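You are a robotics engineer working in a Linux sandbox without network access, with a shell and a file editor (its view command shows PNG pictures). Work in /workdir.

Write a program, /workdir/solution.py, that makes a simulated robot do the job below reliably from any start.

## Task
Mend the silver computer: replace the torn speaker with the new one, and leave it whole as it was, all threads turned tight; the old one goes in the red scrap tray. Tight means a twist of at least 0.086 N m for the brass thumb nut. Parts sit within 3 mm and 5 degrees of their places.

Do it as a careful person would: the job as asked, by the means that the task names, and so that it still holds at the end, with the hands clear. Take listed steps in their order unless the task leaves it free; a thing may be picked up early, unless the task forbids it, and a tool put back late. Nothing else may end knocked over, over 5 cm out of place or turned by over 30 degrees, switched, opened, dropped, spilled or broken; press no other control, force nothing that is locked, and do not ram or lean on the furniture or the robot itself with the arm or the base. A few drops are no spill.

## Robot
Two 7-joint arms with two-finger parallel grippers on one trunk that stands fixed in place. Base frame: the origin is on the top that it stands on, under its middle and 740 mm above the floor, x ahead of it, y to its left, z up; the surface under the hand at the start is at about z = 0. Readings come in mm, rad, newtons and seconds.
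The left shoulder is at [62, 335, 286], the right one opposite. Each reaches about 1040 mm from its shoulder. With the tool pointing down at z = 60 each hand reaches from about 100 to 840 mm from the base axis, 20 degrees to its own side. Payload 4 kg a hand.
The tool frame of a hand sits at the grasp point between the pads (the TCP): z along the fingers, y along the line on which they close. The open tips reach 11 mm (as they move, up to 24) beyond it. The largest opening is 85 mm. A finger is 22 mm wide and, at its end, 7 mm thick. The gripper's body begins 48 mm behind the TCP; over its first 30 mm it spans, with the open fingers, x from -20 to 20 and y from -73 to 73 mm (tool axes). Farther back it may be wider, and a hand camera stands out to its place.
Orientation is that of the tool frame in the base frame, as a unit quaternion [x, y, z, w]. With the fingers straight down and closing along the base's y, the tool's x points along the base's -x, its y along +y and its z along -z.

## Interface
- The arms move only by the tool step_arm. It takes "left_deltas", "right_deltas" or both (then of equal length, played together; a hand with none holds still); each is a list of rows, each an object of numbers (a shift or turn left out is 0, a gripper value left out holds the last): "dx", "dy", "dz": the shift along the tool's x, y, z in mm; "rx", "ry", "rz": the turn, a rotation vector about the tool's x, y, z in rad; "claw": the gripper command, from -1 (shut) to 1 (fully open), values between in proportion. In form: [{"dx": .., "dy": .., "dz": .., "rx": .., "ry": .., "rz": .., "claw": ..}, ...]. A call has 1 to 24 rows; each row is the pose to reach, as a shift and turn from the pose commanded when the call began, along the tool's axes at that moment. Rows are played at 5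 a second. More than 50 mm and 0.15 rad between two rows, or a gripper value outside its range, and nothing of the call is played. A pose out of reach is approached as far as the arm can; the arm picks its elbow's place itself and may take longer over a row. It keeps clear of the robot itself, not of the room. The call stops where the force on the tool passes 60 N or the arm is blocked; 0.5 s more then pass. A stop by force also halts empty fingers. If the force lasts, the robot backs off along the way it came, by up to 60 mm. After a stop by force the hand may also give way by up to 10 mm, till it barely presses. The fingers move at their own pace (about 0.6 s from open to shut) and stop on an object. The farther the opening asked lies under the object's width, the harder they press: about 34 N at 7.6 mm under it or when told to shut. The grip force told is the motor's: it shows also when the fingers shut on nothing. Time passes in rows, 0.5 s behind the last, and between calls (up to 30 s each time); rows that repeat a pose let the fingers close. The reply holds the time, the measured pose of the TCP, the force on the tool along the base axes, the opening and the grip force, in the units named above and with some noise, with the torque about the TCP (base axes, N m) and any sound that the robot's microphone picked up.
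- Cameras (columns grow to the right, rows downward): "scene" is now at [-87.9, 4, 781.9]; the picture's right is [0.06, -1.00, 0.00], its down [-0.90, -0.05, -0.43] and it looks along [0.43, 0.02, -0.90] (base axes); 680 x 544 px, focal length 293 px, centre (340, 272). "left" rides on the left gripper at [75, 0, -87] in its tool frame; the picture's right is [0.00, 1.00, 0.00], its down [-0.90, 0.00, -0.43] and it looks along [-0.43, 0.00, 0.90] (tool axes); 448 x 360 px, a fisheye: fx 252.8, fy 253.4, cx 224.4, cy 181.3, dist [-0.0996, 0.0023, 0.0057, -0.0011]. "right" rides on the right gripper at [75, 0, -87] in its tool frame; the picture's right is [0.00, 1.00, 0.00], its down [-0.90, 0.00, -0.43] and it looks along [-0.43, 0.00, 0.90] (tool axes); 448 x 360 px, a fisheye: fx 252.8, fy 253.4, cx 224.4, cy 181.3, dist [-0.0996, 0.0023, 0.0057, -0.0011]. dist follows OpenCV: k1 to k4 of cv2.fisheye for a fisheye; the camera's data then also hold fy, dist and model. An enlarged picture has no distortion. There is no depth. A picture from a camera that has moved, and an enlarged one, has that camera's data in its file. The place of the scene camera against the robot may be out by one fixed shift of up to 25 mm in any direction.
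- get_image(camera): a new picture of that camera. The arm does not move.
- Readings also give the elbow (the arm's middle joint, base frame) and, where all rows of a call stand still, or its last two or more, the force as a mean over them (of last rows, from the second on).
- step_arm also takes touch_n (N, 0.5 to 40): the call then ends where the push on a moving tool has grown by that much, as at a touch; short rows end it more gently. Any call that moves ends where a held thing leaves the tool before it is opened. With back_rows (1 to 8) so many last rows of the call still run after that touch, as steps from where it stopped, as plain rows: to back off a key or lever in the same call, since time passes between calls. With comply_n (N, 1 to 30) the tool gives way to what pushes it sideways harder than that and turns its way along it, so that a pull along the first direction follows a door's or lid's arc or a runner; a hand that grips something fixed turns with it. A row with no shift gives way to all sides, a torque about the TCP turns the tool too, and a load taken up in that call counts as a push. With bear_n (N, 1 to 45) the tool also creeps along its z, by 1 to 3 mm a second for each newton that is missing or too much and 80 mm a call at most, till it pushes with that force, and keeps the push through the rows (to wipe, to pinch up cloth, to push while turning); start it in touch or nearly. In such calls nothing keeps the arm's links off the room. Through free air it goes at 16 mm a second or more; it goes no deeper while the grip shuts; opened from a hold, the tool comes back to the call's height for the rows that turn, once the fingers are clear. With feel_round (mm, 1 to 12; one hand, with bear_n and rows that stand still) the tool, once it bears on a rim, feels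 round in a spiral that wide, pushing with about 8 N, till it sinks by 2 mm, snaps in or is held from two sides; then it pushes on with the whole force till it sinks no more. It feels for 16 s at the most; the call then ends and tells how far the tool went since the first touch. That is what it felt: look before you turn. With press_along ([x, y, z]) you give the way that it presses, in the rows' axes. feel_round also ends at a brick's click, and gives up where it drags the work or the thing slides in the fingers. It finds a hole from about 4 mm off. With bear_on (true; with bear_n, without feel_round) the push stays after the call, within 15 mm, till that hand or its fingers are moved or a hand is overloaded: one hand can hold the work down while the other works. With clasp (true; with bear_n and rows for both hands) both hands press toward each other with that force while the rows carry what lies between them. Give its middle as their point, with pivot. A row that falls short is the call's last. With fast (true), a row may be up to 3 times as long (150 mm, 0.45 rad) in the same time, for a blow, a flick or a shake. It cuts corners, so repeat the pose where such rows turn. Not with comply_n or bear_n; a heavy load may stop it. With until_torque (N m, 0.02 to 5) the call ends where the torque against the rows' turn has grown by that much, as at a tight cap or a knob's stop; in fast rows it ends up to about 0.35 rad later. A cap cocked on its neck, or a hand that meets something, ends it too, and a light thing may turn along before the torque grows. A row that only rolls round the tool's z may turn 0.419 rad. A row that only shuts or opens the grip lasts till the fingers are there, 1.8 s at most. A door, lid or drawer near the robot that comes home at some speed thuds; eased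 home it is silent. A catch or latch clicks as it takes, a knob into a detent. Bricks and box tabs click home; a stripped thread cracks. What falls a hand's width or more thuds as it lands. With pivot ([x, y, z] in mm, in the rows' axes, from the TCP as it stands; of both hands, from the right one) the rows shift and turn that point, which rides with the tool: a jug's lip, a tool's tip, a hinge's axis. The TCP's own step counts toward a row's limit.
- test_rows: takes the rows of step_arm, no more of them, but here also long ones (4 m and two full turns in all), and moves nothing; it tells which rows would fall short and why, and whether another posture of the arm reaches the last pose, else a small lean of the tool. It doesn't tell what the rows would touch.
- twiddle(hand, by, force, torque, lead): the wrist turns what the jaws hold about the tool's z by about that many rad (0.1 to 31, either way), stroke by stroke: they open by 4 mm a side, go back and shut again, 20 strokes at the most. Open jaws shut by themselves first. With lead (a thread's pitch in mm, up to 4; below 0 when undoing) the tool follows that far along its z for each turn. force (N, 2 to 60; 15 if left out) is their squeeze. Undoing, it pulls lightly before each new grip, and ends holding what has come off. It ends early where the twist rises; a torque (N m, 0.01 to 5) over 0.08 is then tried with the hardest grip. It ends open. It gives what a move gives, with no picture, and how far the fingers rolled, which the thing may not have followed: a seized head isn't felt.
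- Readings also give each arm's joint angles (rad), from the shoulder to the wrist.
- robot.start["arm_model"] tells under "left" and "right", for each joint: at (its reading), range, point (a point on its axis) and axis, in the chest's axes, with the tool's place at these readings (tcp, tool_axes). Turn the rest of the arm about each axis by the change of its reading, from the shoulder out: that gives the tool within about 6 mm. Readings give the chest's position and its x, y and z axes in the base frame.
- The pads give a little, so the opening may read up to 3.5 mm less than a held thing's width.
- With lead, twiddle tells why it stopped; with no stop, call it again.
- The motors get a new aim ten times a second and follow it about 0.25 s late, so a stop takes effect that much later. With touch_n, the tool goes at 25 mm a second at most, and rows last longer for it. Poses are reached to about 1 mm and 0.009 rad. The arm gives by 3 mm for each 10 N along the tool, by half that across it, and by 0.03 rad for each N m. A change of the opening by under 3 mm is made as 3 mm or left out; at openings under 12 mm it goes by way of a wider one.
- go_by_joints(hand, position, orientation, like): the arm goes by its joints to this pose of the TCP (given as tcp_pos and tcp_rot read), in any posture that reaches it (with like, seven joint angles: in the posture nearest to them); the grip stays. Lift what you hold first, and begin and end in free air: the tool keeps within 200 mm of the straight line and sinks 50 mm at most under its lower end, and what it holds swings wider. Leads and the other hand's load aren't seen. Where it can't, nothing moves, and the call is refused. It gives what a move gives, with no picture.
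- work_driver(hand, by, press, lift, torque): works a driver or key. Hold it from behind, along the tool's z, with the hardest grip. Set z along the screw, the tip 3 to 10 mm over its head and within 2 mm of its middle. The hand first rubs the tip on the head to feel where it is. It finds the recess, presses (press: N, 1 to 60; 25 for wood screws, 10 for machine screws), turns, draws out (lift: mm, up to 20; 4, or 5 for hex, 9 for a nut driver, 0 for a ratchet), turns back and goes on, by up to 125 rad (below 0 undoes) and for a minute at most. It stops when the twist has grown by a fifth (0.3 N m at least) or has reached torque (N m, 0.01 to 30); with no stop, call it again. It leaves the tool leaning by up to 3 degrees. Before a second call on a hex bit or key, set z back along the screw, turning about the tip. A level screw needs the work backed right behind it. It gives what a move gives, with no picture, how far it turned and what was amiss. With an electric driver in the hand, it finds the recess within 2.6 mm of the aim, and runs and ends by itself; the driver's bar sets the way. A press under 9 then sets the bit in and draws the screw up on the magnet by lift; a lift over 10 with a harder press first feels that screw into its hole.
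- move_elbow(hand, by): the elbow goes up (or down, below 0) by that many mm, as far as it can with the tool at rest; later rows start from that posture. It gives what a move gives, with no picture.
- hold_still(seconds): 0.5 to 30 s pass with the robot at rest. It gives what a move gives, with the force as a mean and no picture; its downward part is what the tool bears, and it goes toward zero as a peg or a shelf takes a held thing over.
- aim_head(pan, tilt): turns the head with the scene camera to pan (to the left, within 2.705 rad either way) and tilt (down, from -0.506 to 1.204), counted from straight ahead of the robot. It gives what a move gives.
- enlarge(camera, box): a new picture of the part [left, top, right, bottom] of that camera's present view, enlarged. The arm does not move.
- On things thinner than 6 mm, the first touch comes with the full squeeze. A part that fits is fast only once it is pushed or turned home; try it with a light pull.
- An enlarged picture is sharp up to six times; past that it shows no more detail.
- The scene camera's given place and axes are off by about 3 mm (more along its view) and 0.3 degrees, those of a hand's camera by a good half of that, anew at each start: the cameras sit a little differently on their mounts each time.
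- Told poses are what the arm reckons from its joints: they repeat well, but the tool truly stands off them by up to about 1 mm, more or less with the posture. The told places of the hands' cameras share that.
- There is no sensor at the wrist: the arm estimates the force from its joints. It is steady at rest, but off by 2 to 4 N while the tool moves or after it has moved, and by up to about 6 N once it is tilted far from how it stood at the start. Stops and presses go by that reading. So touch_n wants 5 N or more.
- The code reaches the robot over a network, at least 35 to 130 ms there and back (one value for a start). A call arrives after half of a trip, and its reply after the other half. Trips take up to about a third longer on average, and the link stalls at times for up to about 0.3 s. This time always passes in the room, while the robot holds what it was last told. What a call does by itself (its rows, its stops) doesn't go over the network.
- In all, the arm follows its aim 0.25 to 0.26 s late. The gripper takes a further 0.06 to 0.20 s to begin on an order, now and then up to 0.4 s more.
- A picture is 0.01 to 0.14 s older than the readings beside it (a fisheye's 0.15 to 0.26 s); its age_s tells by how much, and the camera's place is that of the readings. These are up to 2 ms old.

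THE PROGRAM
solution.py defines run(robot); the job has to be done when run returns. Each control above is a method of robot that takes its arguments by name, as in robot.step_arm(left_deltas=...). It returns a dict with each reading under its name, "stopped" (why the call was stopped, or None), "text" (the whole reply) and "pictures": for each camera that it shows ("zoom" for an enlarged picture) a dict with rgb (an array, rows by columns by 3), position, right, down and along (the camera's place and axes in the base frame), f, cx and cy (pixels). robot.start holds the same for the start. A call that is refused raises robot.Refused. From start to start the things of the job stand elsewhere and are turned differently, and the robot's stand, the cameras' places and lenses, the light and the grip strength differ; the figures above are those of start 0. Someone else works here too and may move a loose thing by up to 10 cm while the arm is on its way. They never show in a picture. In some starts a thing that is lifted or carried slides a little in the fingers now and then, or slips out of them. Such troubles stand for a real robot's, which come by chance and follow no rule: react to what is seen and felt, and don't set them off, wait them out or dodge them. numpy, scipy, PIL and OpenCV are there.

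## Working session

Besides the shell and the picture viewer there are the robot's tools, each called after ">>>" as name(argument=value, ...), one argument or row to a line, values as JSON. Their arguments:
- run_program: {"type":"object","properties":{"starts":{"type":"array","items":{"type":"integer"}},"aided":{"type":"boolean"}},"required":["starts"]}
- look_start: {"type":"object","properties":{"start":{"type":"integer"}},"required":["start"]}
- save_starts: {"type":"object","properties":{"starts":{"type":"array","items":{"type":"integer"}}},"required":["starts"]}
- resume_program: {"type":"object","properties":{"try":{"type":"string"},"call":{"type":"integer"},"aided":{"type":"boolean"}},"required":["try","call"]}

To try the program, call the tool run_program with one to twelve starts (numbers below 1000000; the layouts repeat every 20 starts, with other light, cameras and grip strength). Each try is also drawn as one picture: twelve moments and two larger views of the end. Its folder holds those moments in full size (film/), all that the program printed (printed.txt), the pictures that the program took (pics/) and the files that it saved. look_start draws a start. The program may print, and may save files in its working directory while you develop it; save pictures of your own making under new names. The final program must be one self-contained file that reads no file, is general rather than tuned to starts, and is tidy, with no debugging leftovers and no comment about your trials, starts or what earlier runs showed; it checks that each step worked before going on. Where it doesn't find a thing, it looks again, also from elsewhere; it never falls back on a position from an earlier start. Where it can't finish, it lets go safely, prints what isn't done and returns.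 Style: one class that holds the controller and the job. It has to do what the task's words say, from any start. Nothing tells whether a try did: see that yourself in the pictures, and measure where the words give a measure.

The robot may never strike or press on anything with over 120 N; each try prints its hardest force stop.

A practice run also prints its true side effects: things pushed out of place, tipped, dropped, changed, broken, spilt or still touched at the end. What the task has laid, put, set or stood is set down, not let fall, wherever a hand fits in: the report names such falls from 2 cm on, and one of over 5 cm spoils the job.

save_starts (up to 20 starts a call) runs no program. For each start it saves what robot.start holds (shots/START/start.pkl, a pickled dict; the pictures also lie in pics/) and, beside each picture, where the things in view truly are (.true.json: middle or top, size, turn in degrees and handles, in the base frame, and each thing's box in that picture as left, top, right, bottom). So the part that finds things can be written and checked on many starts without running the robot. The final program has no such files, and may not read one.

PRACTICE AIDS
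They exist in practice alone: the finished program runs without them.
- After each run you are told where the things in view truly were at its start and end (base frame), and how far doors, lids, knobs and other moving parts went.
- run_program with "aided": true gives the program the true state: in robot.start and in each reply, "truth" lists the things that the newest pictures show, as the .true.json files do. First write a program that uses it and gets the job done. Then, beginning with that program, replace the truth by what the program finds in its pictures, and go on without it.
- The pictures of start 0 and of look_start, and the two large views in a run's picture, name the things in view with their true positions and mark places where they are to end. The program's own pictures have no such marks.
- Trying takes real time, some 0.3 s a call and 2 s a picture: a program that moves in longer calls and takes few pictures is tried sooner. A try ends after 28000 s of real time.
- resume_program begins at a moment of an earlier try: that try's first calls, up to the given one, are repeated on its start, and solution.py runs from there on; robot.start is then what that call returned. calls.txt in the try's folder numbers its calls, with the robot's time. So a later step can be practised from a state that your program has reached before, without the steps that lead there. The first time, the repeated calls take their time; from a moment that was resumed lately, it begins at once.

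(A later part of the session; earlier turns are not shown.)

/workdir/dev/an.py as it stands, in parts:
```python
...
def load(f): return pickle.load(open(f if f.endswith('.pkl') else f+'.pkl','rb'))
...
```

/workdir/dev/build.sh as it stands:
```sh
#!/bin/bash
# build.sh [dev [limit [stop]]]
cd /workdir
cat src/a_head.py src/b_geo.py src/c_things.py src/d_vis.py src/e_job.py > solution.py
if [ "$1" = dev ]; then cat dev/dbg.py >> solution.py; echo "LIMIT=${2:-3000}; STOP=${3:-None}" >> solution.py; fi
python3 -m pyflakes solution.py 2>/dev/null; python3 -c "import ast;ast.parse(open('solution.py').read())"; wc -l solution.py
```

```bash
cd /workdir; cat src/d_vis.py
```

```text
# ---------------------------------------------------------------- seeing
# A slack tells how far a fit may leave the pose it began at, along and about the thing's own axes.

LYING = (4, 4, 0.3, 0.002, 0.002, 0.06)
LEFT = (2, 2, 1.0, 0.02, 0.02, 0.04)
LOOSE = (5, 5, 2.0, 0.02, 0.02, 0.08)


def camera_of(picture):
    """The told pose of a picture's camera."""
    pose = np.eye(4)
    axes = np.column_stack([picture['right'], picture['down'], picture['along']])
    pose[:3, :3] = Rotation.from_matrix(axes).as_matrix()
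    pose[:3, 3] = picture['position']
    return pose


def make_view(picture, camera, tool=None, opening=None):
    """A picture with its camera's pose; where the fingers are in it, it is marked as hidden."""
    pixels = cv2.GaussianBlur(picture['rgb'].astype(np.float32), (0, 0), 0.7)
    view = SimpleNamespace(picture=picture, pixels=pixels, camera=camera, tool=tool,
                           hidden=np.zeros(pixels.shape[:2], np.uint8))
    if tool is not None:
        end, half = tip(opening), opening / 2
        for side in (-1, 1):
            pad = [(11, half - 0.3, end), (11, half + 7.5, end), (11, half - 0.3, end - 38), (11, half + 12, end - 12),
                   (11, half + 16, end - 38)]
            links = [(17, half + 3, end - 42), (14, half + 18, end - 33), (14, 70, -52), (20, min(half + 3, 13), -70)]
            for limb in (pad, links):
                hide(view, carry(tool, [(x * front, y * side, z) for x, y, z in limb for front in (-1, 1)]))
        hide(view, carry(tool, [(x, y, z) for x in (-20, 20) for y in (-40, 40) for z in (-48, -70)]))
    return view


def in_tint(view, tint):
    """The same view, in which only what has a tint is bright."""
    pixels = np.clip(np.log(view.pixels + 20) @ np.float32(tint), 0.15, 0.55) * 400
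    return SimpleNamespace(**{**vars(view), 'pixels': np.dstack([pixels] * 3)})


def hide(view, points):
    """Marks what lies behind the convex body around these points as hidden."""
    between = np.linspace(0, 1, 4)[:, None, None, None]
    sparse = points[::max(1, len(points) // 12)]
    points = np.vstack([points, (between * sparse[:, None] + (1 - between) * sparse[None]).reshape(-1, 3)])
    outline = cv2.convexHull(np.round(np.clip(project(view, points), -5000, 5000)).astype(np.int32))
    cv2.fillConvexPoly(view.hidden, outline, 1)


def project(view, points):
    """The columns and rows at which points of the base frame show."""
    local = (np.asarray(points, float) - view.camera[:3, 3]) @ view.camera[:3, :3]
    lens, across = view.picture, np.hypot(local[..., 0], local[..., 1]) + 1e-9
    if 'dist' in lens:
        angle = np.minimum(np.arctan2(across, local[..., 2]), 1.7)
        scale = angle * np.polyval([*lens['dist'][::-1], 1], angle ** 2) / across
    else:
        scale = 1 / np.maximum(local[..., 2], 1.0)
    focal = [lens['f'], lens.get('fy', lens['f'])]
    return local[..., :2] * scale[..., None] * focal + [lens['cx'] - 0.5, lens['cy'] - 0.5]


def sample(view, points, pixels=None):
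    """The colours at a two-dimensional array of points, and whether each point can be seen."""
    places = project(view, points).astype(np.float32)
    colours = cv2.remap(view.pixels if pixels is None else pixels, places, None, cv2.INTER_LINEAR,
                        borderMode=cv2.BORDER_REPLICATE)
    return colours, cv2.remap(view.hidden, places, None, cv2.INTER_NEAREST, borderValue=1) == 0


def pixel_size(view, point):
    """The width in mm that a pixel covers at a point."""
    step = project(view, point + view.camera[:3, 0]) - project(view, point)
    return 1 / np.maximum(np.linalg.norm(step, axis=-1), 1e-3)


def outline_of(view, shape, pose):
    """The points of a shape that outline it for this camera, and their normals."""
    normals = np.column_stack([shape[:, 4:6], np.zeros(len(shape))]) @ pose[:3, :3].T
    tops, feet = carry(pose, shape[:, :3]), carry(pose, shape[:, [0, 1, 3]])
    facing = np.sum((view.camera[:3, 3] - tops) * normals, axis=1) > 0
    return np.where(facing[:, None], feet, tops), normals


def edge_directions(view, centre, z, half, step):
    """A level map of the edges around a centre: twice their normal's angle, as a complex number."""
    fine = step / 2
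    line = np.arange(-2 * half, 2 * half + 1) * fine
    x, y = np.meshgrid(centre[0] + line, centre[1] + line, indexing='ij')
    blur = 0.5 * fine / pixel_size(view, np.array([centre[0], centre[1], z]))
    pixels = cv2.GaussianBlur(view.pixels, (0, 0), min(blur, 6)) if blur > 0.7 else view.pixels
    colours, seen = sample(view, np.dstack([x, y, np.full_like(x, z)]), pixels)
    colours = np.log(colours + 25)
    slope = (cv2.Sobel(colours, -1, 0, 1) + 1j * cv2.Sobel(colours, -1, 1, 0)) / 8
    square = slope ** 2 * cv2.erode(seen.astype(np.uint8), np.ones((3, 3)))[..., None]
    real, imag, power = (cv2.GaussianBlur(part.sum(axis=2), (0, 0), 1.0)[::2, ::2]
                         for part in (square.real, square.imag, np.abs(square)))
    return (real + 1j * imag) / (power + 0.003)


def tint_at(view, tint, points):
    """How strongly a two-dimensional array of points shows a tint; unseen points count as not at all."""
    colours, seen = sample(view, points)
    return np.log(colours + 20) @ tint * seen


def has_tint(view, thing, pose):
    return thing.tint is None or np.percentile(tint_at(view, thing.tint, carry(pose, thing.spots)[None]), 70) > 0.15


def search(view, thing, around, reach, turn, step, count):
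    """The poses within a reach and a turn of a given one at which a thing matches the picture best."""
    shape = thing.shape[::max(1, len(thing.shape) // 110)]
    centre = around[:3, 3]
    radii = np.hypot(shape[:, 0], shape[:, 1])
    span = int(np.ceil(reach / step))
    half, width = span + int(radii.max() / step) + 12, 2 * span + 1
    turns = int(np.ceil(np.radians(turn) * np.sqrt(np.mean(radii ** 2)) / step))
    maps, best, best_yaw = {}, np.full((width, width), -1.0), np.zeros((width, width))
    if thing.tint is not None:
        line = np.arange(-half, half + 1) * step
        level = np.dstack(np.broadcast_arrays(line[:, None], line, thing.spots[0][2])) + centre
        tinted = np.clip(cv2.dilate(tint_at(view, thing.tint, level), np.ones((3, 3))) / 0.2, 0.3, 1)
    for yaw in np.linspace(-turn, turn, 2 * turns + 1):
        points, normals = outline_of(view, shape, around @ frame(yaw=yaw))
        cells = np.round((points[:, :2] - centre[:2]) / step).astype(int) + half - span
        phases = (unit(normals[:, :2]) @ [1, -1j]).astype(np.complex64) ** 2
        total = np.zeros((width, width), np.complex64)
        for (i, j), layer, phase in zip(cells, np.round(points[:, 2] / (2 * step)), phases):
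            if layer not in maps:
                maps[layer] = edge_directions(view, centre, 2 * step * layer, half, step)
            total += phase * maps[layer][i:i + width, j:j + width]
        if thing.tint is not None:
            cells = np.round((carry(around @ frame(yaw=yaw), thing.spots) - centre)[:, :2] / step).astype(int)
            total *= np.mean([tinted[i:i + width, j:j + width] for i, j in cells + half - span], axis=0)
        better = total.real / len(shape) > best
        best[better], best_yaw[better] = total.real[better] / len(shape), yaw
    peaks = np.argwhere(best >= cv2.dilate(best, np.ones((5, 5))))
    peaks = sorted(peaks, key=lambda cell: -best[tuple(cell)])[:count]
    return [frame(*((cell - span) * step)) @ around @ frame(yaw=best_yaw[tuple(cell)]) for cell in peaks]


def measure(view, shape, pose, reach):
    """For each sample in sight: how far across the line of sight the picture's edge lies from it."""
    points, normals = outline_of(view, shape, pose)
    tangents = np.cross(pose[:3, 2], normals)
    across = unit(np.cross(points - view.camera[:3, 3], tangents))
    across *= np.sign(np.sum(across * normals, axis=1))[:, None]
    sizes = pixel_size(view, points)
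    in_sight = sample(view, points[None])[1][0]
    step = max(0.06, 0.5 * np.median(sizes[in_sight])) if in_sight.any() else 1.0
    half = max(3, int(np.ceil(reach / step)))
    offsets = np.arange(-half - 3, half + 4) * step
    lines = points[:, None] + offsets[:, None] * across[:, None]
    colours = sum(sample(view, lines + along * step * tangents[:, None])[0] for along in (-3, 0, 3)) / 3
    slope = colours[:, 4:] - colours[:, :-4]
    strength = np.linalg.norm(slope, axis=2)
    left, middle, right = strength[:, :-2], strength[:, 1:-1], strength[:, 2:]
    contrast = middle / (colours[:, 3:-3].mean(axis=2) + 30)
    right_way = slope[:, 1:-1].sum(axis=2) * shape[:, 6:7] >= 0
    peak = (middle >= left) & (middle > right) & (contrast > 0.06) & right_way
    merit = peak * contrast / (contrast + 0.25) * np.exp(-(offsets[3:-3] / (half * step)) ** 2)
    pick = np.arange(len(shape)), merit.argmax(axis=1)
    curve = np.minimum(left[pick] - 2 * middle[pick] + right[pick], -1e-6)
    gap = offsets[3:-3][pick[1]] + step * np.clip((left[pick] - right[pick]) / (2 * curve), -0.5, 0.5)
    return SimpleNamespace(points=points, across=across, gap=gap, in_sight=in_sight,
                           found=in_sight & (merit[pick] > 0), noise=0.1 + 0.35 * sizes)


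def motion_terms(edges, pose):
    """How the gaps that were found close with a shift and a turn along the axes of a pose."""
    across = edges.across[edges.found] @ pose[:3, :3]
    arms = (edges.points[edges.found] - pose[:3, 3]) @ pose[:3, :3]
    return np.hstack([across, np.cross(arms, across)])


def solve(terms, gaps, noise, drift, slack, reach):
    """The robust least-squares step; drift is how far the unknowns have left what was expected."""
    step, prior = np.zeros(terms.shape[1]), 1 / np.asarray(slack, float) ** 2
    for width in (reach, reach / 2, reach / 4, reach / 4):
        weights = min(1, 40 / max(1, len(gaps))) / noise ** 2 / (1 + ((gaps - terms @ step) / (noise + width)) ** 2) ** 2
        step = np.linalg.solve(terms.T * weights @ terms + np.diag(prior), terms.T * weights @ gaps - prior * drift)
    return step


def joined(measured, name):
    return np.concatenate([getattr(edges, name)[edges.found] for edges in measured])


def refine(views, shape, pose, slack, reach=1.6):
    """Fits a shape to the pictures, within a slack along and about each of its own axes.

    Gives the pose, the share of the shape that is in sight, and the share of that which matches.
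    """
    drift = np.zeros(6)
    for width in (reach, reach, reach / 2, 0.6, 0.5):
        measured = [measure(view, shape, pose, width) for view in views]
        terms = np.vstack([motion_terms(edges, pose) for edges in measured])
        step = solve(terms, joined(measured, 'gap'), joined(measured, 'noise'), drift, slack, width)
        pose, drift = pose @ rigid(step[:3], step[3:]), drift + step
    close = np.abs(joined(measured, 'gap') - terms @ step) < 0.1 + 1.5 * joined(measured, 'noise')
    in_sight = [edges.in_sight.sum() for edges in measured]
    return SimpleNamespace(pose=pose, seen=max(in_sight) / len(shape), match=close.sum() / max(1, sum(in_sight)))
```

```bash
cd /workdir; sed -n 1,420p src/e_job.py
```

```text
# ---------------------------------------------------------------- the robot and the job

SHOULDERS = {'left': np.array([62.0, 335.0]), 'right': np.array([62.0, -335.0])}
MIDDLE_TURNS = {'left': 150, 'right': -130}
RESTS = {'left': frame(400, 540, 350, 150) @ DOWN, 'right': frame(520, -280, 220, -90) @ DOWN}
LOOKOUTS = [(260, 90), (290, -160), (430, -160), (420, 60), (360, -330), (530, -300), (230, 230)]
NEAREST = 245
HOVER = 73.0
STROKE = (-290, 30)
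STROKE_RISE = PITCH * (STROKE[1] - STROKE[0]) / 360


class SpeakerRepair:
    """Takes the computer apart down to its speaker, and puts it together again with the new one."""

    def __init__(self, robot):
        self.robot, self.readings, self.hand = robot, dict(robot.start), 'left'
        self.load, self.snapped = None, False
        self.told_mounts = {hand: inv(self.tool_of(hand)) @ camera_of(robot.start['pictures'][hand])
                            for hand in SHOULDERS}
        self.mounts = dict(self.told_mounts)
        self.aim = self.tool
        self.old, self.new = make_speaker('torn speaker', RED, True), make_speaker('new speaker', GREEN, False)
        self.bracket = make_part('bracket', BRACKET, (0, 0, 25.3), (0, 0, 2.3, -180), 12.8, 24, (340, -460), spin=90)
        self.nuts = [make_nut('near thumb nut', -48, (125, -445)), make_nut('far thumb nut', 48, (170, -445))]
        self.guard = make_part('guard', GUARD, (15, -68.7, 17), (0, 20.2, 6.3, -90), 56.8, 69, (335, -365), 2.8,
                               spin=90, tint=GREEN, spots=[(x, y, 11.5) for x in (-25, 25) for y in (-28, 0, 28)])
        self.link = make_part('link', LINK, (36, 52.85, 25.3), (0, 0, 2, -90), 31.6, 42, (235, -445), 2.8, spin=90)
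        self.covers = [self.bracket, *self.nuts, self.guard, self.link]
        self.parts = [self.old, self.new, *self.covers]
        self.computer = make_thing('computer', self.assembly(), 0.0)
        self.tray = make_thing('scrap tray', TRAY, BOARD, 90)
        self.bench = make_thing('bench', None, 0.0)

    # ------------------------------------------------------------ the arms

    def call(self, control, **arguments):
        reply = getattr(self.robot, control)(**arguments)
        self.readings.update(reply)
        self.snapped |= 'snap' in reply['text']
        return reply

    def tool_of(self, hand):
        return rigid(self.readings[hand + '_tcp_pos'], Rotation.from_quat(self.readings[hand + '_tcp_rot']).as_rotvec())

    @property
    def tool(self):
        return self.tool_of(self.hand)

    @property
    def opening(self):
        return self.readings[self.hand + '_opening']

    @property
    def wrist(self):
        """The tool's turn about the vertical, counted on past half a turn as the last joint has it."""
        joint = np.degrees(self.readings[self.hand + '_joint angles'][6])
        rough = MIDDLE_TURNS[self.hand] + (joint if self.hand == 'right' else -joint)
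        return rough + wrap(yaw_of(self.aim) - rough)

    def play(self, rows, end, **options):
        """Plays rows that lead to a pose, and gives why they were stopped, if they were.

        Rows count from the commanded pose, which is not told. The aim follows it by reckoning,
        and is drawn a little toward each measured pose, which scatters about it.
        """
        stopped = self.call('step_arm', **{self.hand + '_deltas': rows}, **options)['stopped']
        end = at_height(end, self.tool[2, 3]) if stopped else end
        off = inv(end) @ self.tool
        lost = np.linalg.norm(off[:3, 3]) > 2.5 or np.linalg.norm(turn_of(off)) > 0.025
        share = 1.0 if lost else 0.25 * ('dz' in rows[0])
        self.aim = end @ rigid(share * off[:3, 3], share * turn_of(off))
        if self.load and self.opening < self.load.width / 2:
            part, self.load = self.load, None
            part.pose = levelled(self.tool @ part.held, part.height)
            raise RuntimeError(f'the {part.name} slipped out of the fingers')
        return stopped

    def follow(self, poses, opening=None, **options):
        claw = {} if opening is None else {'claw': opening / 42.5 - 1}
        for first in range(0, len(poses), 22):
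            piece = poses[first:first + 22]
            rows = [dict(zip(('dx', 'dy', 'dz', 'rx', 'ry', 'rz'), map(float, [*step[:3, 3], *turn_of(step)])), **claw)
                    for step in inv(self.aim) @ piece]
            stopped = self.play(rows, piece[-1], **options)
            if stopped:
                return stopped
        return None

    def grip(self, opening):
        self.play([{'claw': min(1.0, opening / 42.5 - 1)}], self.aim)

    def roll(self, wrist, **options):
        angle = float(np.radians(self.wrist - wrist))
        count = int(abs(angle) / 0.418) + 1
        rows = [{'rz': angle * (i + 1) / count} for i in range(count)]
        return self.play(rows, self.aim @ rigid((0, 0, 0), (0, 0, angle)), **options)

    def plumb(self, goal, pace, **options):
        """Goes up or down to a pose, on the vertical through it."""
        heights = np.linspace(self.aim[2, 3], goal[2, 3], int(abs(goal[2, 3] - self.aim[2, 3]) / pace) + 2)
        return self.follow([at_height(goal, z) for z in heights[1:]], **options)

    def lower(self, goal, force=6, beyond=3.0):
        """Goes down to a pose by touch, and gives how far above it the tool came to rest."""
        if self.aim[2, 3] < goal[2, 3] + 15 or not self.plumb(raised(goal, 12), 5, touch_n=force + 2):
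            self.plumb(raised(goal, -beyond), 1.5, touch_n=force)
        return self.tool[2, 3] - goal[2, 3]

    def travel(self, goal, opening=None):
        """Goes to a pose in free air, over everything on the bench and not too near the shoulder."""
        if self.aim[2, 3] < HOVER - 3 and self.plumb(at_height(self.aim, HOVER), 5, touch_n=15):
            raise RuntimeError('the hand is caught')
        shoulder, middle = SHOULDERS[self.hand], MIDDLE_TURNS[self.hand]
        ahead, elbow = unit(self.aim[:2, 3] - shoulder), self.readings[self.hand + '_elbow'][:2] - shoulder
        if apart(self.aim, goal) > 150 and abs(ahead[0] * elbow[1] - ahead[1] * elbow[0]) > 60:
            self.call('move_elbow', hand=self.hand, by=100)
            self.aim = self.tool
        start = self.aim
        turn = wrap(yaw_of(goal) - yaw_of(start))
        if abs(turn) > 20:
            turn = middle + wrap(yaw_of(goal) - middle) - self.wrist
        shift, lean = goal[:3, 3] - start[:3, 3], turn_of(inv(frame(yaw=turn) @ start) @ goal)
        count = int(max(np.linalg.norm(shift) / 30, (np.radians(abs(turn)) + np.linalg.norm(lean)) / 0.13)) + 1
        poses = []
        for share in np.linspace(0, 1, count + 1)[1:-1]:
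            pose = frame(yaw=turn * share) @ start @ rigid((0, 0, 0), lean * share)
            pose[:3, 3] = start[:3, 3] + shift * share
            poses.append(self.within_reach(pose))
        if self.follow(poses + [goal] * 3, opening) or np.linalg.norm(self.tool[:3, 3] - goal[:3, 3]) > 6:
            raise RuntimeError(f'the {self.hand} hand did not get where it was to go')

    def within_reach(self, pose):
        out = pose[:2, 3] - SHOULDERS[self.hand]
        return frame(*unit(out) * max(0.0, NEAREST - np.linalg.norm(out))) @ pose

    def use(self, hand):
        """Takes the hand at work out of the way of the other one."""
        if hand != self.hand:
            self.rest()
            self.hand, self.aim = hand, self.tool_of(hand)

    def rest(self):
        if self.aim[2, 3] < 130:
            self.travel(at_height(self.aim, 130))
        self.travel(RESTS[self.hand])

    # ------------------------------------------------------------ finding things

    def look(self):
        """A picture of the hand's camera; what the hand holds is measured in it, and then hidden."""
        picture = self.call('get_image', camera=self.hand)['pictures'][self.hand]
        tool = camera_of(picture) @ inv(self.told_mounts[self.hand])
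        view = make_view(picture, tool @ self.mounts[self.hand], tool, self.opening)
        if self.load:
            self.measure_load(view)
            hide(view, carry(tool @ self.load.held, corners_of(self.load.shape)))
        return view

    def measure_load(self, view):
        """Finds how the held part sits: between the pads it can slide, and pitch about their line."""
        part = self.load
        axes = np.abs(part.grip[:3, :3])
        slack = np.concatenate([axes @ [2.0, 0.5, 0.3], axes @ [0.008, 0.03, 0.012]])
        fit = refine([view], part.shape, view.tool @ part.held, slack, 2.0)
        if fit.match < 0.65:
            slides = [rigid((x, 0, z), (0, pitch, 0)) for x in (-6, -3, 0, 3, 6) for z in (0, 3, 6)
                      for pitch in (-0.16, -0.08, 0, 0.08, 0.16)]
            fits = [refine([view], part.shape, view.tool @ slide @ part.held, slack, 2.0) for slide in slides]
            best = max(fits, key=lambda other: other.match * other.seen)
            fit = best if best.match > fit.match + 0.15 else fit
        if fit.match > 0.45:
            part.held = inv(view.tool) @ fit.pose
        return fit

    def assembly(self):
        """The edges of the computer with the parts that are in it."""
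        shape = CASE
        for part in self.parts:
            if part.seated:
                own = shifted(part.shape, part.seat[:3, 3])
                under = np.all(np.abs(shape[:, :2] - part.seat[:2, 3]) < np.abs(part.shape[:, :2]).max(axis=0) + 2, axis=1)
                shape = np.vstack([shape[~under | (part.shape is SPEAKER)], own])
        return shape

    def mark(self, part, seated):
        part.seated = seated
        self.computer.shape = self.assembly()

    def best_fit(self, thing, view, poses, slack, reach):
        """The best of the fits that begin at these poses and pass for the thing, if any does."""
        twins = [part.pose for part in self.nuts if part is not thing and part.shape is thing.shape
                 and part.pose is not None]
        fits = [refine([view], thing.shape, pose, slack, reach) for pose in poses]
        fits = [fit for fit in fits if fit.seen > 0.3 and fit.match > 0.55 and has_tint(view, thing, fit.pose)
                and all(apart(fit.pose, twin) > 8 for twin in twins)]
        return max(fits, key=lambda fit: fit.match * np.sqrt(fit.seen), default=None)

    def spot(self, thing, view, slack=LYING):
        """Looks for a thing about where it is believed to be, and notes its pose if it is there."""
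        view = in_tint(view, RED) if thing is self.tray else view
        fit = self.best_fit(thing, view, [thing.pose], slack, 2.0)
        if fit is None or fit.match < 0.75:
            poses = search(view, thing, thing.pose, 14, min(thing.spin, 6), 1.0, 3)
            fit = self.best_fit(thing, view, [thing.pose] + poses, slack, 2.0)
        if fit is not None and thing.sighting is not None:
            ray = fit.pose[:3, 3] - view.camera[:3, 3]
            fits = [refine([thing.sighting, view], thing.shape, frame(*(ray / ray[2] * (z - fit.pose[2, 3]))) @ fit.pose,
                           LOOSE, 2.0) for z in (0, 4, 8, 12, 16, 20, 25)]
            fit = max(fits, key=lambda other: other.match)
            for level in (0, BOARD):
                if abs(fit.pose[2, 3] - level) < 2.5 and tilt_of(fit.pose) < 2:
                    fit = refine([view], thing.shape, levelled(fit.pose, level), LYING, 2.0)
        if fit is not None:
            thing.pose, thing.sighting = fit.pose, None
        return fit

    def sight(self, thing, view):
        """Looks for a thing anywhere under the hand, and notes its rough pose if it is there."""
        view = in_tint(view, RED) if thing is self.tray else view
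        yaw = 0.0 if thing.pose is None else yaw_of(thing.pose)
        around = frame(*(view.tool[:2, 3] + view.camera[:2, 3]) / 2, thing.height, yaw)
        step = np.clip(np.abs(thing.shape[:, :2]).max() / 35, 1.2, 3.0)
        slack = LYING if thing is self.computer else LOOSE
        fit = self.best_fit(thing, view, search(view, thing, around, 170, thing.spin, step, 6), slack, 1.5 * step + 1)
        if fit is not None:
            thing.pose, thing.sighting = fit.pose, None if thing is self.computer else view
        return fit

    def seek(self, *things):
        """Looks from one place after another, the nearest first, till all these things are sighted."""
        places, last = list(LOOKOUTS), things[0].pose
        if last is not None:
            places = sorted(places + [tuple(last[:2, 3])], key=lambda place: apart(frame(*place), last))
        for x, y in places:
            self.travel(self.within_reach(frame(x, y, 170, -90 if self.hand == 'right' else 90) @ DOWN),
                        None if self.load else 85)
            view = self.look()
            things = [thing for thing in things if self.sight(thing, view) is None]
            if not things:
                return
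        raise RuntimeError('the ' + ' and the '.join(thing.name for thing in things) + ' could not be found')

    def hover(self, thing, place, opening=None):
        """Brings the tool, or what it holds, over a place on a thing, and gives the tool's pose for that place."""
        def goal():
            return thing.pose @ place @ (inv(self.load.held) if self.load else np.eye(4))

        self.travel(at_height(goal(), max(HOVER, goal()[2, 3] + 18)), opening)
        view = self.look()
        if thing.shape is not None and self.spot(thing, view) is None:
            thing.missed = False
            self.seek(thing)
            raise RuntimeError(f'the {thing.name} was not where it had been')
        if apart(self.aim, goal()) > 2 or np.linalg.norm(turn_of(inv(self.aim) @ goal())) > 0.03:
            self.travel(at_height(goal(), self.aim[2, 3]))
        return goal()

    def overlook(self, x, y, yaw):
        """Gives the pose at which the computer shows from a place above it."""
        self.travel(self.computer.pose @ frame(x, y, 85, yaw) @ DOWN, 85)
        if self.spot(self.computer, self.look(), (3, 3, 3, 0.002, 0.002, 0.03)) is None:
            raise RuntimeError('the computer is not clearly seen')
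        return self.computer.pose

    def align_camera(self, shown, true):
        """Corrects where the camera sits on the hand, by how far it has just misplaced the computer."""
        error = (shown[:3, 3] - true[:3, 3]) @ self.tool[:3, :3]
        if np.linalg.norm(error) > 8:
            raise RuntimeError('the computer has moved between two looks')
        self.mounts[self.hand] = rigid(-error) @ self.mounts[self.hand]
        self.computer.pose = true

    def survey(self):
        """Finds the things, and from two opposite views of the computer how the camera really sits."""
        self.use('right')
        self.seek(self.computer)
        first, second = self.overlook(20, 0, 0), self.overlook(-20, 0, -180)
        middle = (first[:3, 3] + second[:3, 3]) / 2
        self.align_camera(at_height(second, middle[2]), frame(*middle[:2], 0, yaw_of(second)))
        self.bench.pose = self.computer.pose
        self.seek(self.new, self.tray)

    # ------------------------------------------------------------ handling parts

    def fetch(self, part, grip):
        """Takes a part from wherever it is, and lifts it clear."""
        if self.load is part:
            return
        if part.seated:
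            goal = self.hover(self.computer, part.seat @ grip, part.opening)
        else:
            if part.missed:
                self.seek(part)
            part.missed = True
            goal = self.hover(part, grip, part.opening + 4)
        if self.lower(goal, beyond=0) > 2.5:
            raise RuntimeError(f'the fingers met something on the way to the {part.name}')
        if part.seated and part in self.nuts:
            self.unscrew(part)
            part.held = inv(grip)
        else:
            self.close_on(part)
            part.held = rigid((inv(self.tool) @ goal)[:3, 3] * [1, 0, 1]) @ inv(grip)
        if self.plumb(raised(self.aim, 12), 2, touch_n=12):
            raise RuntimeError(f'the {part.name} does not come away')
        if self.opening < part.width / 2:
            raise RuntimeError(f'the {part.name} slipped out of the fingers')
        self.load, part.taken, part.missed = part, grip, False
        self.mark(part, False)

    def close_on(self, part):
        self.grip(0)
        if abs(self.opening - part.width) > 4:
            raise RuntimeError(f'the fingers did not close on the {part.name}')

    def release(self, part, slack):
        """Lets go of a part that stands on something, and looks whether it stayed."""
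        self.load = None
        self.grip(part.opening)
        self.travel(at_height(self.aim, HOVER))
        view = self.look()
        if self.spot(part, view, slack) is None:
            self.seek(part)
            raise RuntimeError(f'the {part.name} did not stay where it was put')
        return view

    def set_down(self, part, thing, places):
        """Stands the held part on the first of these places on a thing that is free."""
        for place in places:
            if self.lower(self.hover(thing, place), beyond=6) < 5:
                part.height = (thing.pose @ place)[2, 3]
                part.pose = levelled(self.tool @ part.held, part.height)
                self.release(part, LYING)
                return
        raise RuntimeError(f'there is no free place for the {part.name}')

    def park(self, part):
        self.set_down(part, self.bench, [frame(x, y) @ part.park for x, y in ((0, 0), (0, -55), (55, -55), (-40, -90))])

    def pulls_free(self):
        """Pulls lightly at what is in the fingers; if that holds fast, the tool goes back."""
        start = self.aim
        if not self.plumb(raised(start, 7), 1.5, touch_n=6):
            return True
        self.plumb(at_height(self.aim, start[2, 3]), 5)
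        return False

    def unscrew(self, nut):
        """Turns a nut off its stud, stroke by stroke, and ends holding it."""
        for stroke in range(14):
            self.roll(STROKE[0])
            self.close_on(nut)
            self.roll(STROKE[1])
            if stroke >= 6 and self.pulls_free():
                return
            self.grip(nut.opening)
            if stroke < 7:
                self.plumb(raised(self.aim, STROKE_RISE), 5)
        raise RuntimeError(f'the {nut.name} does not come off')

    def start_thread(self, nut):
        """Turns the held nut about its own axis till its thread has caught."""
        axis = levelled(self.aim @ nut.held, 0)

        def turn_to(wrist):
            turns = np.linspace(0, wrist - self.wrist, int(abs(wrist - self.wrist) / 7.5) + 2)[1:]
            self.follow([axis @ frame(yaw=turn) @ inv(axis) @ self.aim for turn in turns])

        for _ in range(3):
            self.plumb(raised(self.aim, -1), 5)
            turn_to(STROKE[0])
            if not self.pulls_free():
                return
            turn_to(STROKE[1])
            self.lower(raised(self.aim, -7), 8)
        raise RuntimeError(f'the thread of the {nut.name} does not catch')

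    def run_down(self, nut):
        """Spins a nut that has caught most of the way down its stud."""
        stud = self.computer.pose @ nut.seat
        self.plumb(frame(*stud[:2, 3], self.aim[2, 3], yaw_of(self.aim)) @ DOWN, 5)
        for _ in range(5):
            self.roll(STROKE[1])
            self.close_on(nut)
            stopped = self.roll(STROKE[0], until_torque=0.2)
            self.grip(nut.opening)
            if stopped:
                return
            self.plumb(raised(self.aim, -STROKE_RISE), 5)

    def push_home(self):
        self.snapped = False
        for force in (26, 36):
            if not self.snapped:
                self.plumb(raised(self.aim, -18), 1, touch_n=force)
        return self.snapped

    # ------------------------------------------------------------ the steps

    def take_off(self, part):
        self.fetch(part, part.grip)
        self.park(part)

    def scrap(self, part):
        self.fetch(part, part.grip)
        self.set_down(part, self.tray, [frame(-6, 0, 4)])
        if np.any(np.abs(carry(inv(self.tray.pose) @ part.pose, part.shape[:, :3])[:, :2]) > [53, 113]):
            raise RuntimeError(f'the {part.name} is not inside the tray')

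    def make_handy(self, part):
        """Lays a loose speaker so that the right hand can take it, if it doesn't lie so."""
        for _ in range(3):
            if self.load is None:
                goal = part.pose @ part.grip
                near = np.linalg.norm(goal[:2, 3] - SHOULDERS['right']) < NEAREST
                self.use('left' if near else 'right')
                if not near and abs(wrap(yaw_of(goal) + 145)) < 125:
                    return
```

```bash
cd /workdir; sed -n 420,900p src/e_job.py; cat dev/dbg.py
```

```text
                    return
                if near:
                    known = self.computer.pose
                    self.align_camera(self.overlook(60, -60, 150), known)
                flip = 180 * (abs(wrap(yaw_of(goal) - MIDDLE_TURNS[self.hand])) > 90)
                self.fetch(part, raised(part.grip @ frame(yaw=flip), -2.5))
            self.set_down(part, self.bench, [frame(42, y, BOARD, 125 - yaw_of(part.taken)) for y in (-238, -290)])
        raise RuntimeError(f'the {part.name} cannot be brought within reach')

    def fit(self, part):
        """Puts a part into its seat."""
        if part.seated:
            return
        if part is self.new and not (self.load and part.taken is part.grip):
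            self.make_handy(part)
        self.fetch(part, part.grip)
        goal = self.hover(self.computer, part.seat)
        for x, y in ((0, 0), (0, 0.9), (0, -0.9), (0.9, 0), (-0.9, 0)):
            if self.lower(frame(x, y) @ goal, 8) < part.proud:
                break
            self.plumb(raised(self.aim, 4), 4)
        else:
            self.park(part)
            raise RuntimeError(f'the {part.name} does not go into its seat')
        if part in self.nuts:
            self.start_thread(part)
            self.load, part.pose = None, self.computer.pose @ part.seat
            self.mark(part, True)
            self.grip(part.opening)
            self.run_down(part)
            return
        home = part not in (self.guard, self.link) or self.push_home()
        part.pose = self.tool @ part.held
        self.spot(self.computer, self.release(part, LEFT))
        off = inv(self.computer.pose @ part.seat) @ part.pose
        if not home or np.linalg.norm(off[:3, 3]) > 2 or np.linalg.norm(turn_of(off)) > 0.04:
            raise RuntimeError(f'the {part.name} does not sit in its seat')
        self.mark(part, True)

    def tighten(self, nut):
        """Turns a nut tight; a second try must find that it does not go on turning."""
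        if self.aim[2, 3] > HOVER - 3:
            self.lower(raised(self.hover(self.computer, nut.seat @ nut.grip, nut.opening), 1), beyond=0)
        for attempt in range(6):
            reply = self.call('twiddle', hand=self.hand, by=14, lead=PITCH, force=18, torque=TIGHT)
            self.aim = self.tool
            if attempt and 'twist' in reply['text'] and abs(reply['fingers rolled']) < 0.6:
                self.travel(at_height(self.aim, HOVER))
                return
        raise RuntimeError(f'the {nut.name} does not get tight')

    def attempt(self, step, *arguments):
        """Tries a step till it has worked, a few times at the most."""
        for _ in range(7):
            try:
                step(*arguments)
                return True
            except (RuntimeError, self.robot.Refused) as trouble:
                print(f'Trouble: {trouble}.')
                if self.load is None:
                    self.grip(self.opening + 10)
        return False

    def let_go(self):
        if self.load is not None and not self.attempt(self.park, self.load):
            self.lower(at_height(self.aim, 20))
            self.load = None
            self.grip(self.opening + 10)
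        self.attempt(self.rest)

    def run(self):
        steps = [('find the things', self.survey)]
        steps += [(f'take off the {part.name}', self.take_off, part) for part in self.covers[::-1]]
        steps += [('lay the torn speaker in the scrap tray', self.scrap, self.old)]
        for part in (self.new, *self.covers):
            steps += [(f'fit the {part.name}', self.fit, part)]
            if part in self.nuts:
                steps += [(f'tighten the {part.name}', self.tighten, part)]
        while steps and self.attempt(*steps[0][1:]):
            steps.pop(0)
        self.let_go()
        print('Not done: ' + '; '.join(step[0] for step in steps) + '.' if steps else 'The speaker is replaced.')


def run(robot):
    SpeakerRepair(robot).run()


# ======== development only
import pickle, time, traceback
def fmt(p): return 'None' if p is None else f'({p[0,3]:.1f},{p[1,3]:.1f},{p[2,3]:.1f} y{yaw_of(p):.1f} t{tilt_of(p):.1f})'
NAMES={'torn speaker':'torn speaker','new speaker':'new speaker','bracket':'speaker bracket','near thumb nut':'brass thumb nut','far thumb nut':'brass thumb nut','guard':'green speaker guard','link':'white speaker link','computer':'silver computer','scrap tray':'red scrap tray'}
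class Debug(SpeakerRepair):
    def __init__(s, robot):
        s.f=open('log.txt','w'); s.n=0; s.t0=time.time(); s.views=[]; s.truth=[]; s.sounds=[]
        super().__init__(robot)
    def log(s,*a): print(f"{s.n:4d} {s.readings['time_s']:6.1f}",*a,file=s.f,flush=True)
    def call(s,control,**kw):
        s.n+=1
        if s.n>1500 or time.time()-s.t0>LIMIT: raise SystemError('budget used up')
        r=super().call(control,**kw)
        if control=='get_image': s.truth=r.get('truth') or []
        e=[l[:110] for l in r['text'].split('\n') if not l.startswith(('left_','right_','left joints','right joints','chest','head','time','truth'))]
        if control!='get_image':
            o={k:(len(v) if k.endswith('deltas') else v) for k,v in kw.items()}
            s.log('   ',control[:5],' '.join(f'{k[:7]}={v}' for k,v in o.items()),fmt(s.tool),'F',s.readings[s.hand+'_contact_force'],'o',s.opening,s.arm(),'|'.join(e).replace('the force on the tool changed by as much as was asked; the commanded pose','TOUCH'))
        return r
    def arm(s):
        S=np.append(SHOULDERS[s.hand],286); W=carry(s.tool,[0,0,-310]); E=np.array(s.readings[s.hand+'_elbow'])
        a=unit(W-S); up=unit(np.array([0,0,1])-a*a[2]); e=E-S
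        return f"sw{np.degrees(np.arctan2(e@np.cross(a,up),e@up)):.0f} J"+','.join(f'{np.degrees(j):.0f}' for j in s.readings[s.hand+'_joint angles'])
    def true(s,thing,pose):
        c=[t for t in s.truth if t['name']==NAMES.get(thing.name) and 'centre' in t]
        if not c or pose is None: return ''
        t=min(c,key=lambda t:np.hypot(*(np.array(t['centre'][:2])-pose[:2,3])))
        q=frame(*t['centre'][:2],t['foot_top_z'][0],t['yaw']+90)
        if thing is s.computer: q=q@frame(-58,-59,-8)
        h=t['size'][2]/2*(thing is not s.computer)
        d=carry(pose,[0,0,h])-q[:3,3]; d[2]=pose[2,3]-q[2,3]
        return f"TRUE {fmt(q)} tilt {t['tilt']} ERR {d[0]:.1f} {d[1]:.1f} {d[2]:.1f} {wrap(yaw_of(pose)-yaw_of(q),2*thing.spin or 1e-3):.1f}"
    def look(s):
        s.vn=len(s.views); s.views.append(None); return super().look()
    def keep(s,view,kind,thing,before,fit,**more):
        if s.views[s.vn] is None:
            s.views[s.vn]=1
            pickle.dump(dict(picture=view.picture,camera=view.camera,tool=view.tool,opening=s.opening,truth=s.truth),open(f'v{s.vn:03d}.pkl','wb'))
        with open('fits.pkl','ab') as f: pickle.dump(dict(n=s.vn,kind=kind,name=thing.name,before=before,fit=fit and vars(fit),seated=[p.name for p in s.parts if p.seated],load=s.load and (s.load.name,s.load.held),**more),f)
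        p=fit.pose if fit else before
        s.log(f'v{s.vn} {kind} {thing.name}', (f'{fmt(fit.pose)} seen {fit.seen:.2f} match {fit.match:.2f}' if fit else 'NOT FOUND'), s.true(thing,p))
    def spot(s,thing,view,*a):
        b=thing.pose; fit=super().spot(thing,view,*a); s.keep(view,'spot',thing,b,fit); return fit
    def sight(s,thing,view):
        b=thing.pose; fit=super().sight(thing,view); s.keep(view,'sight',thing,b,fit); return fit
    def measure_load(s,view):
        b=view.tool@s.load.held; fit=super().measure_load(view); s.keep(view,'load',s.load,b,fit)
        d=s.load.held@s.load.grip; s.log('      in hand',np.round(d[:3,3],1),np.round(np.degrees(turn_of(d)),1)); return fit
    def lower(s,goal,*a,**k):
        g=super().lower(goal,*a,**k); s.log(f'  lower gap {g:.1f} off {np.round(s.tool[:2,3]-goal[:2,3],1)}'); return g
    def attempt(s,step,*a):
        s.log('=====',step.__name__,*[x.name for x in a],f'real {time.time()-s.t0:.0f}')
        if STOP and (step.__name__,*[x.name for x in a])==STOP: raise SystemExit
        def wrapped(*b):
            try: step(*b)
            except Exception as e: s.log('!!!!!',repr(e)[:200]); raise
        return super().attempt(wrapped,*a)
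    def fetch_new(s): s.fetch(s.new,s.new.grip); s.hover(s.bench,frame(60,-250,8))
    def let_go(s):
        if STOP=='handy' and s.load: s.lower(at_height(s.aim,36)); s.load=None; s.grip(55)
        super().let_go()
def run(robot):
    d=Debug(robot)
    try:
        if STOP=='handy':
            d.attempt(d.survey); d.attempt(d.make_handy,d.new); d.attempt(d.fetch_new); d.let_go()
        elif STOP=='exp': exp(d)
        else: d.run()
    except SystemExit: pass
    print('calls',d.n,'real',round(time.time()-d.t0))
```

```bash
cd /workdir; ls dev runs runs/019* | head -120; cat dev/tk.py; cat dev/lg.sh dev/exp.sh
```

```text
dev:
an.py
ba.pkl
ba.py
build.sh
dbg.py
e1.py
e10.py
e11.py
e12.py
e13.py
e2.py
e3.py
e4.py
e5.py
e6.py
e7.py
e8.py
e9.py
exp.sh
ins.py
lay.py
lf.sh
lg.sh
lib.py
mont.py
spec0.py
t1.py
t2.py
t3.py
t4.py
t5.py
tk.py
v1.py
v2.py
v3.py
v4.py

runs:
002_start0
003_start0
004_start0
005_start0
006_start0
007_start0
008_start0
009_start0
010_start1
010_start18
010_start2
010_start3
010_start4
010_start5
011_start0
012_start0
013_start0
014_start18
015_start0
016_start0
016_start1
016_start2
016_start3
017_start2
018_start0
018_start1
018_start15
018_start18
018_start4
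018_start7
019_start0
019_start1
019_start18
019_start4
019_start5
019_start6
019_start8
019_start9
020_start18

runs/019_start0:
calls.txt
film
film.png
fits.pkl
log.txt
pics
printed.txt
solution.py
v000.pkl
v001.pkl
v002.pkl
v003.pkl
v004.pkl
v005.pkl
v006.pkl
v007.pkl
v008.pkl
v009.pkl
v010.pkl
v011.pkl
v012.pkl
v013.pkl
v014.pkl
v015.pkl
v016.pkl
v017.pkl
v018.pkl
v019.pkl
v020.pkl
v021.pkl
v022.pkl
v023.pkl
v024.pkl
v025.pkl
v026.pkl
v027.pkl
v028.pkl
v029.pkl
v030.pkl
v031.pkl
import sys,pickle,glob,json,time
from PIL import Image
def source(*names): return ''.join(open(f'/workdir/src/{n}.py').read() for n in names)
exec(source('a_head','b_geo','c_things','d_vis','e_job'))
NOM=np.eye(4); NOM[:3,:3]=Rotation.from_matrix(np.array([[0,1,0],[-.9023,0,-.4312],[-.4312,0,.9023]]).T).as_matrix(); NOM[:3,3]=[75,0,-87.3]
def loadv(f,mount=None,hand='right'):
    p=pickle.load(open('/workdir/runs/'+f+'.pkl','rb')); tool=camera_of(p)@inv(NOM)
    if mount is None: mount=rigid((-1.6,1.55,0))@NOM
    v=make_view(p,tool@mount,tool,p['readings'][hand+'_opening']); v.name=f; return v
def draw(v,items,k=2,mask=True):
    im=cv2.resize(v.picture['rgb'],None,fx=k,fy=k,interpolation=cv2.INTER_CUBIC); im=(255*(im/255.)**0.7).astype(np.uint8)
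    if mask:
        c,_=cv2.findContours(cv2.resize(v.hidden,None,fx=k,fy=k,interpolation=0),cv2.RETR_LIST,cv2.CHAIN_APPROX_SIMPLE); cv2.drawContours(im,c,-1,(255,0,255),1)
    for shape,pose in items:
        e=measure(v,shape,pose,0.6); uv=(project(v,e.points)+.5)*k
        for i,(u,w) in enumerate(uv):
            if e.in_sight[i]: cv2.circle(im,(int(u),int(w)),1,(0,255,255) if e.found[i] and abs(e.gap[i])<0.1+1.5*e.noise[i] else (255,40,0),-1)
    cv2.putText(im,getattr(v,'name',''),(4,12),0,0.45,(255,255,0),1)
    return im
def tile(ims, cols, out='/workdir/pics/m1.png'):
    w=max(i.shape[1] for i in ims); h=max(i.shape[0] for i in ims)
    W=np.zeros((h*((len(ims)+cols-1)//cols),w*cols,3),np.uint8)
    for k,i in enumerate(ims): W[(k//cols)*h:(k//cols)*h+i.shape[0],(k%cols)*w:(k%cols)*w+i.shape[1]]=i
    Image.fromarray(W).save(out)
def fmt(p): return f'({p[0,3]:.2f},{p[1,3]:.2f},{p[2,3]:.2f} yaw {yaw_of(p):.2f} tilt {tilt_of(p):.2f})'
#!/bin/bash
# lg.sh run from to : log without the moves
awk -v a=${2:-0} -v b=${3:-9999} '$1>=a && $1<=b' /workdir/runs/$1/log.txt | grep -v "^ *[0-9]* *[0-9.]*     [sm]" | sed 's/TRUE ([^)]*)//; s/ *\([0-9]*\) *[0-9.]* /\1 /' | cut -c1-${4:-140}
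#!/bin/bash
cd /workdir; dev/build.sh dev ${2:-900} "'exp'" >/dev/null; cat dev/$1.py >> solution.py; python3 -m pyflakes solution.py 2>/dev/null; python3 -c "import ast;ast.parse(open('solution.py').read())"
```

View /workdir/pics/m1.png

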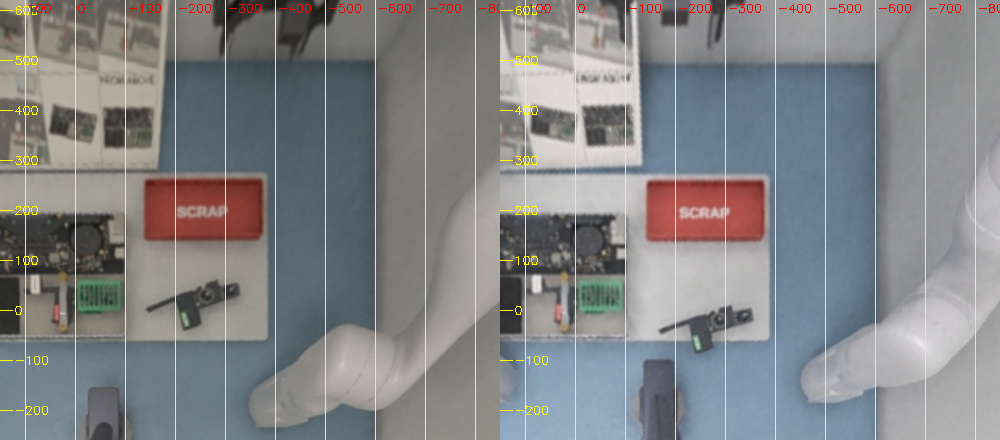

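View /workdir/start0/pics/000_scene.png

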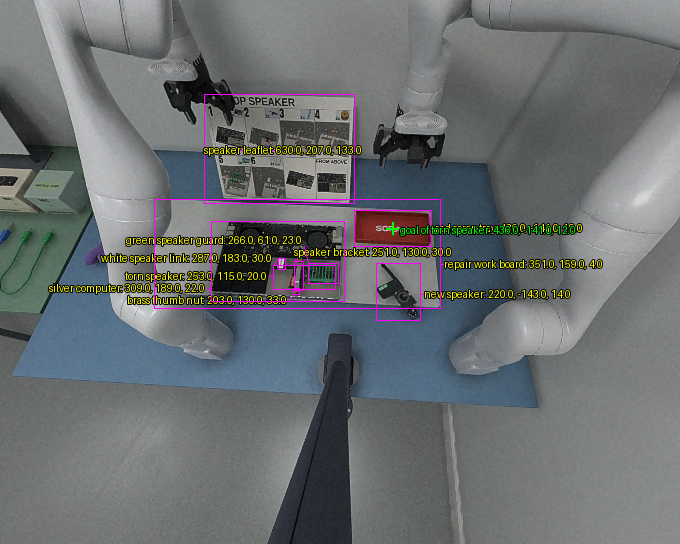

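```bash
cd /workdir; cat dev/lay.py; python3 dev/lay.py 2>&1 | head -40; cat start0/pics/000_scene.true.json | python3 -c "
import json,sys
d=json.load(sys.stdin)
d=d if isinstance(d,list) else d.get('things',d)
for t in d: print({k:v for k,v in t.items() if k in('name','centre','size','yaw','foot_top_z','top')})
"; cat runs/019_start0/printed.txt
```

```text
import json,glob,numpy as np
for s in range(20):
    T=json.load(open(glob.glob(f'shots/{s}/pics/*scene*.true.json')[0]))['things']
    g=lambda n:[t for t in T if t['name']==n and 'centre' in t][0]
    n=g('new speaker'); l=g('silver computer'); t=g('red scrap tray')
    a=np.radians(n['yaw']+90); R=np.array([[np.cos(a),-np.sin(a)],[np.sin(a),np.cos(a)]])
    p=np.array(n['centre'][:2])+R@[12.7,-43]
    print(s,'lap',l['centre'][:2],'tray',t['centre'][:2],t['yaw'],'new',n['centre'][:2],'d',round((n['yaw']+90+180)%360-180),'grip',p.round(),'dist',round(np.hypot(p[0]-60,p[1]+335)),[x['name'] for x in T if x['name'] not in('new speaker','speaker bracket','brass thumb nut','green speaker guard','white speaker link','torn speaker','red scrap tray','speaker leaflet','silver computer','repair work board')])
0 lap [309.0, 189.0] tray [436.0, -141.0] -90.0 new [220.0, -143.0] d -54 grip [ 193. -179.] dist 205 []
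1 lap [259.0, 189.0] tray [386.0, -141.0] -90.0 new [173.0, -146.0] d -110 grip [ 128. -143.] dist 204 []
2 lap [309.0, 189.0] tray [436.0, -141.0] -90.0 new [240.0, -178.0] d 138 grip [ 259. -138.] dist 281 []
3 lap [309.0, 239.0] tray [436.0, -91.0] -90.0 new [213.0, -72.0] d -35 grip [ 199. -115.] dist 261 []
4 lap [259.0, 239.0] tray [386.0, -91.0] -90.0 new [153.0, -98.0] d 16 grip [ 177. -136.] dist 231 ['purple cloth']
5 lap [309.0, 139.0] tray [436.0, -191.0] -90.0 new [249.0, -177.0] d 19 grip [ 275. -214.] dist 247 []
6 lap [309.0, 189.0] tray [436.0, -141.0] -90.0 new [198.0, -134.0] d 19 grip [ 224. -171.] dist 232 []
7 lap [259.0, 189.0] tray [386.0, -141.0] -90.0 new [191.0, -172.0] d -160 grip [ 164. -136.] dist 225 []
8 lap [309.0, 189.0] tray [436.0, -141.0] -90.0 new [241.0, -181.0] d 79 grip [ 286. -177.] dist 276 []
9 lap [309.0, 189.0] tray [436.0, -141.0] -90.0 new [267.0, -129.0] d -9 grip [ 273. -173.] dist 267 []
10 lap [309.0, 189.0] tray [436.0, -141.0] -90.0 new [221.0, -160.0] d 73 grip [ 266. -160.] dist 270 []
11 lap [259.0, 239.0] tray [386.0, -91.0] -90.0 new [213.0, -89.0] d 5 grip [ 229. -131.] dist 265 []
12 lap [259.0, 189.0] tray [386.0, -141.0] -90.0 new [151.0, -143.0] d 152 grip [160. -99.] dist 256 []
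13 lap [309.0, 189.0] tray [436.0, -141.0] -90.0 new [227.0, -131.0] d 139 grip [246. -90.] dist 307 []
14 lap [309.0, 189.0] tray [436.0, -141.0] -90.0 new [227.0, -157.0] d 47 grip [ 267. -177.] dist 260 []
15 lap [259.0, 139.0] tray [386.0, -191.0] -90.0 new [249.0, -183.0] d 0 grip [ 262. -226.] dist 229 []
16 lap [309.0, 189.0] tray [436.0, -141.0] -90.0 new [244.0, -155.0] d 149 grip [ 255. -112.] dist 297 []
17 lap [309.0, 239.0] tray [436.0, -91.0] -90.0 new [222.0, -111.0] d 108 grip [259. -86.] dist 319 []
18 lap [259.0, 139.0] tray [386.0, -191.0] -90.0 new [172.0, -198.0] d 168 grip [ 169. -153.] dist 212 []
19 lap [259.0, 139.0] tray [386.0, -191.0] -90.0 new [249.0, -183.0] d 0 grip [ 262. -226.] dist 229 []
Trouble: the bracket does not go into its seat.
Trouble: the guard was not where it had been.
The speaker is replaced.
calls 400 real 1252cat: start0/pics/000_scene.true.json: No such file or directory
Traceback (most recent call last):
  File "<string>", line 3, in <module>
    d=json.load(sys.stdin)
json.decoder.JSONDecodeError: Expecting value: line 1 column 1 (char 0)
```

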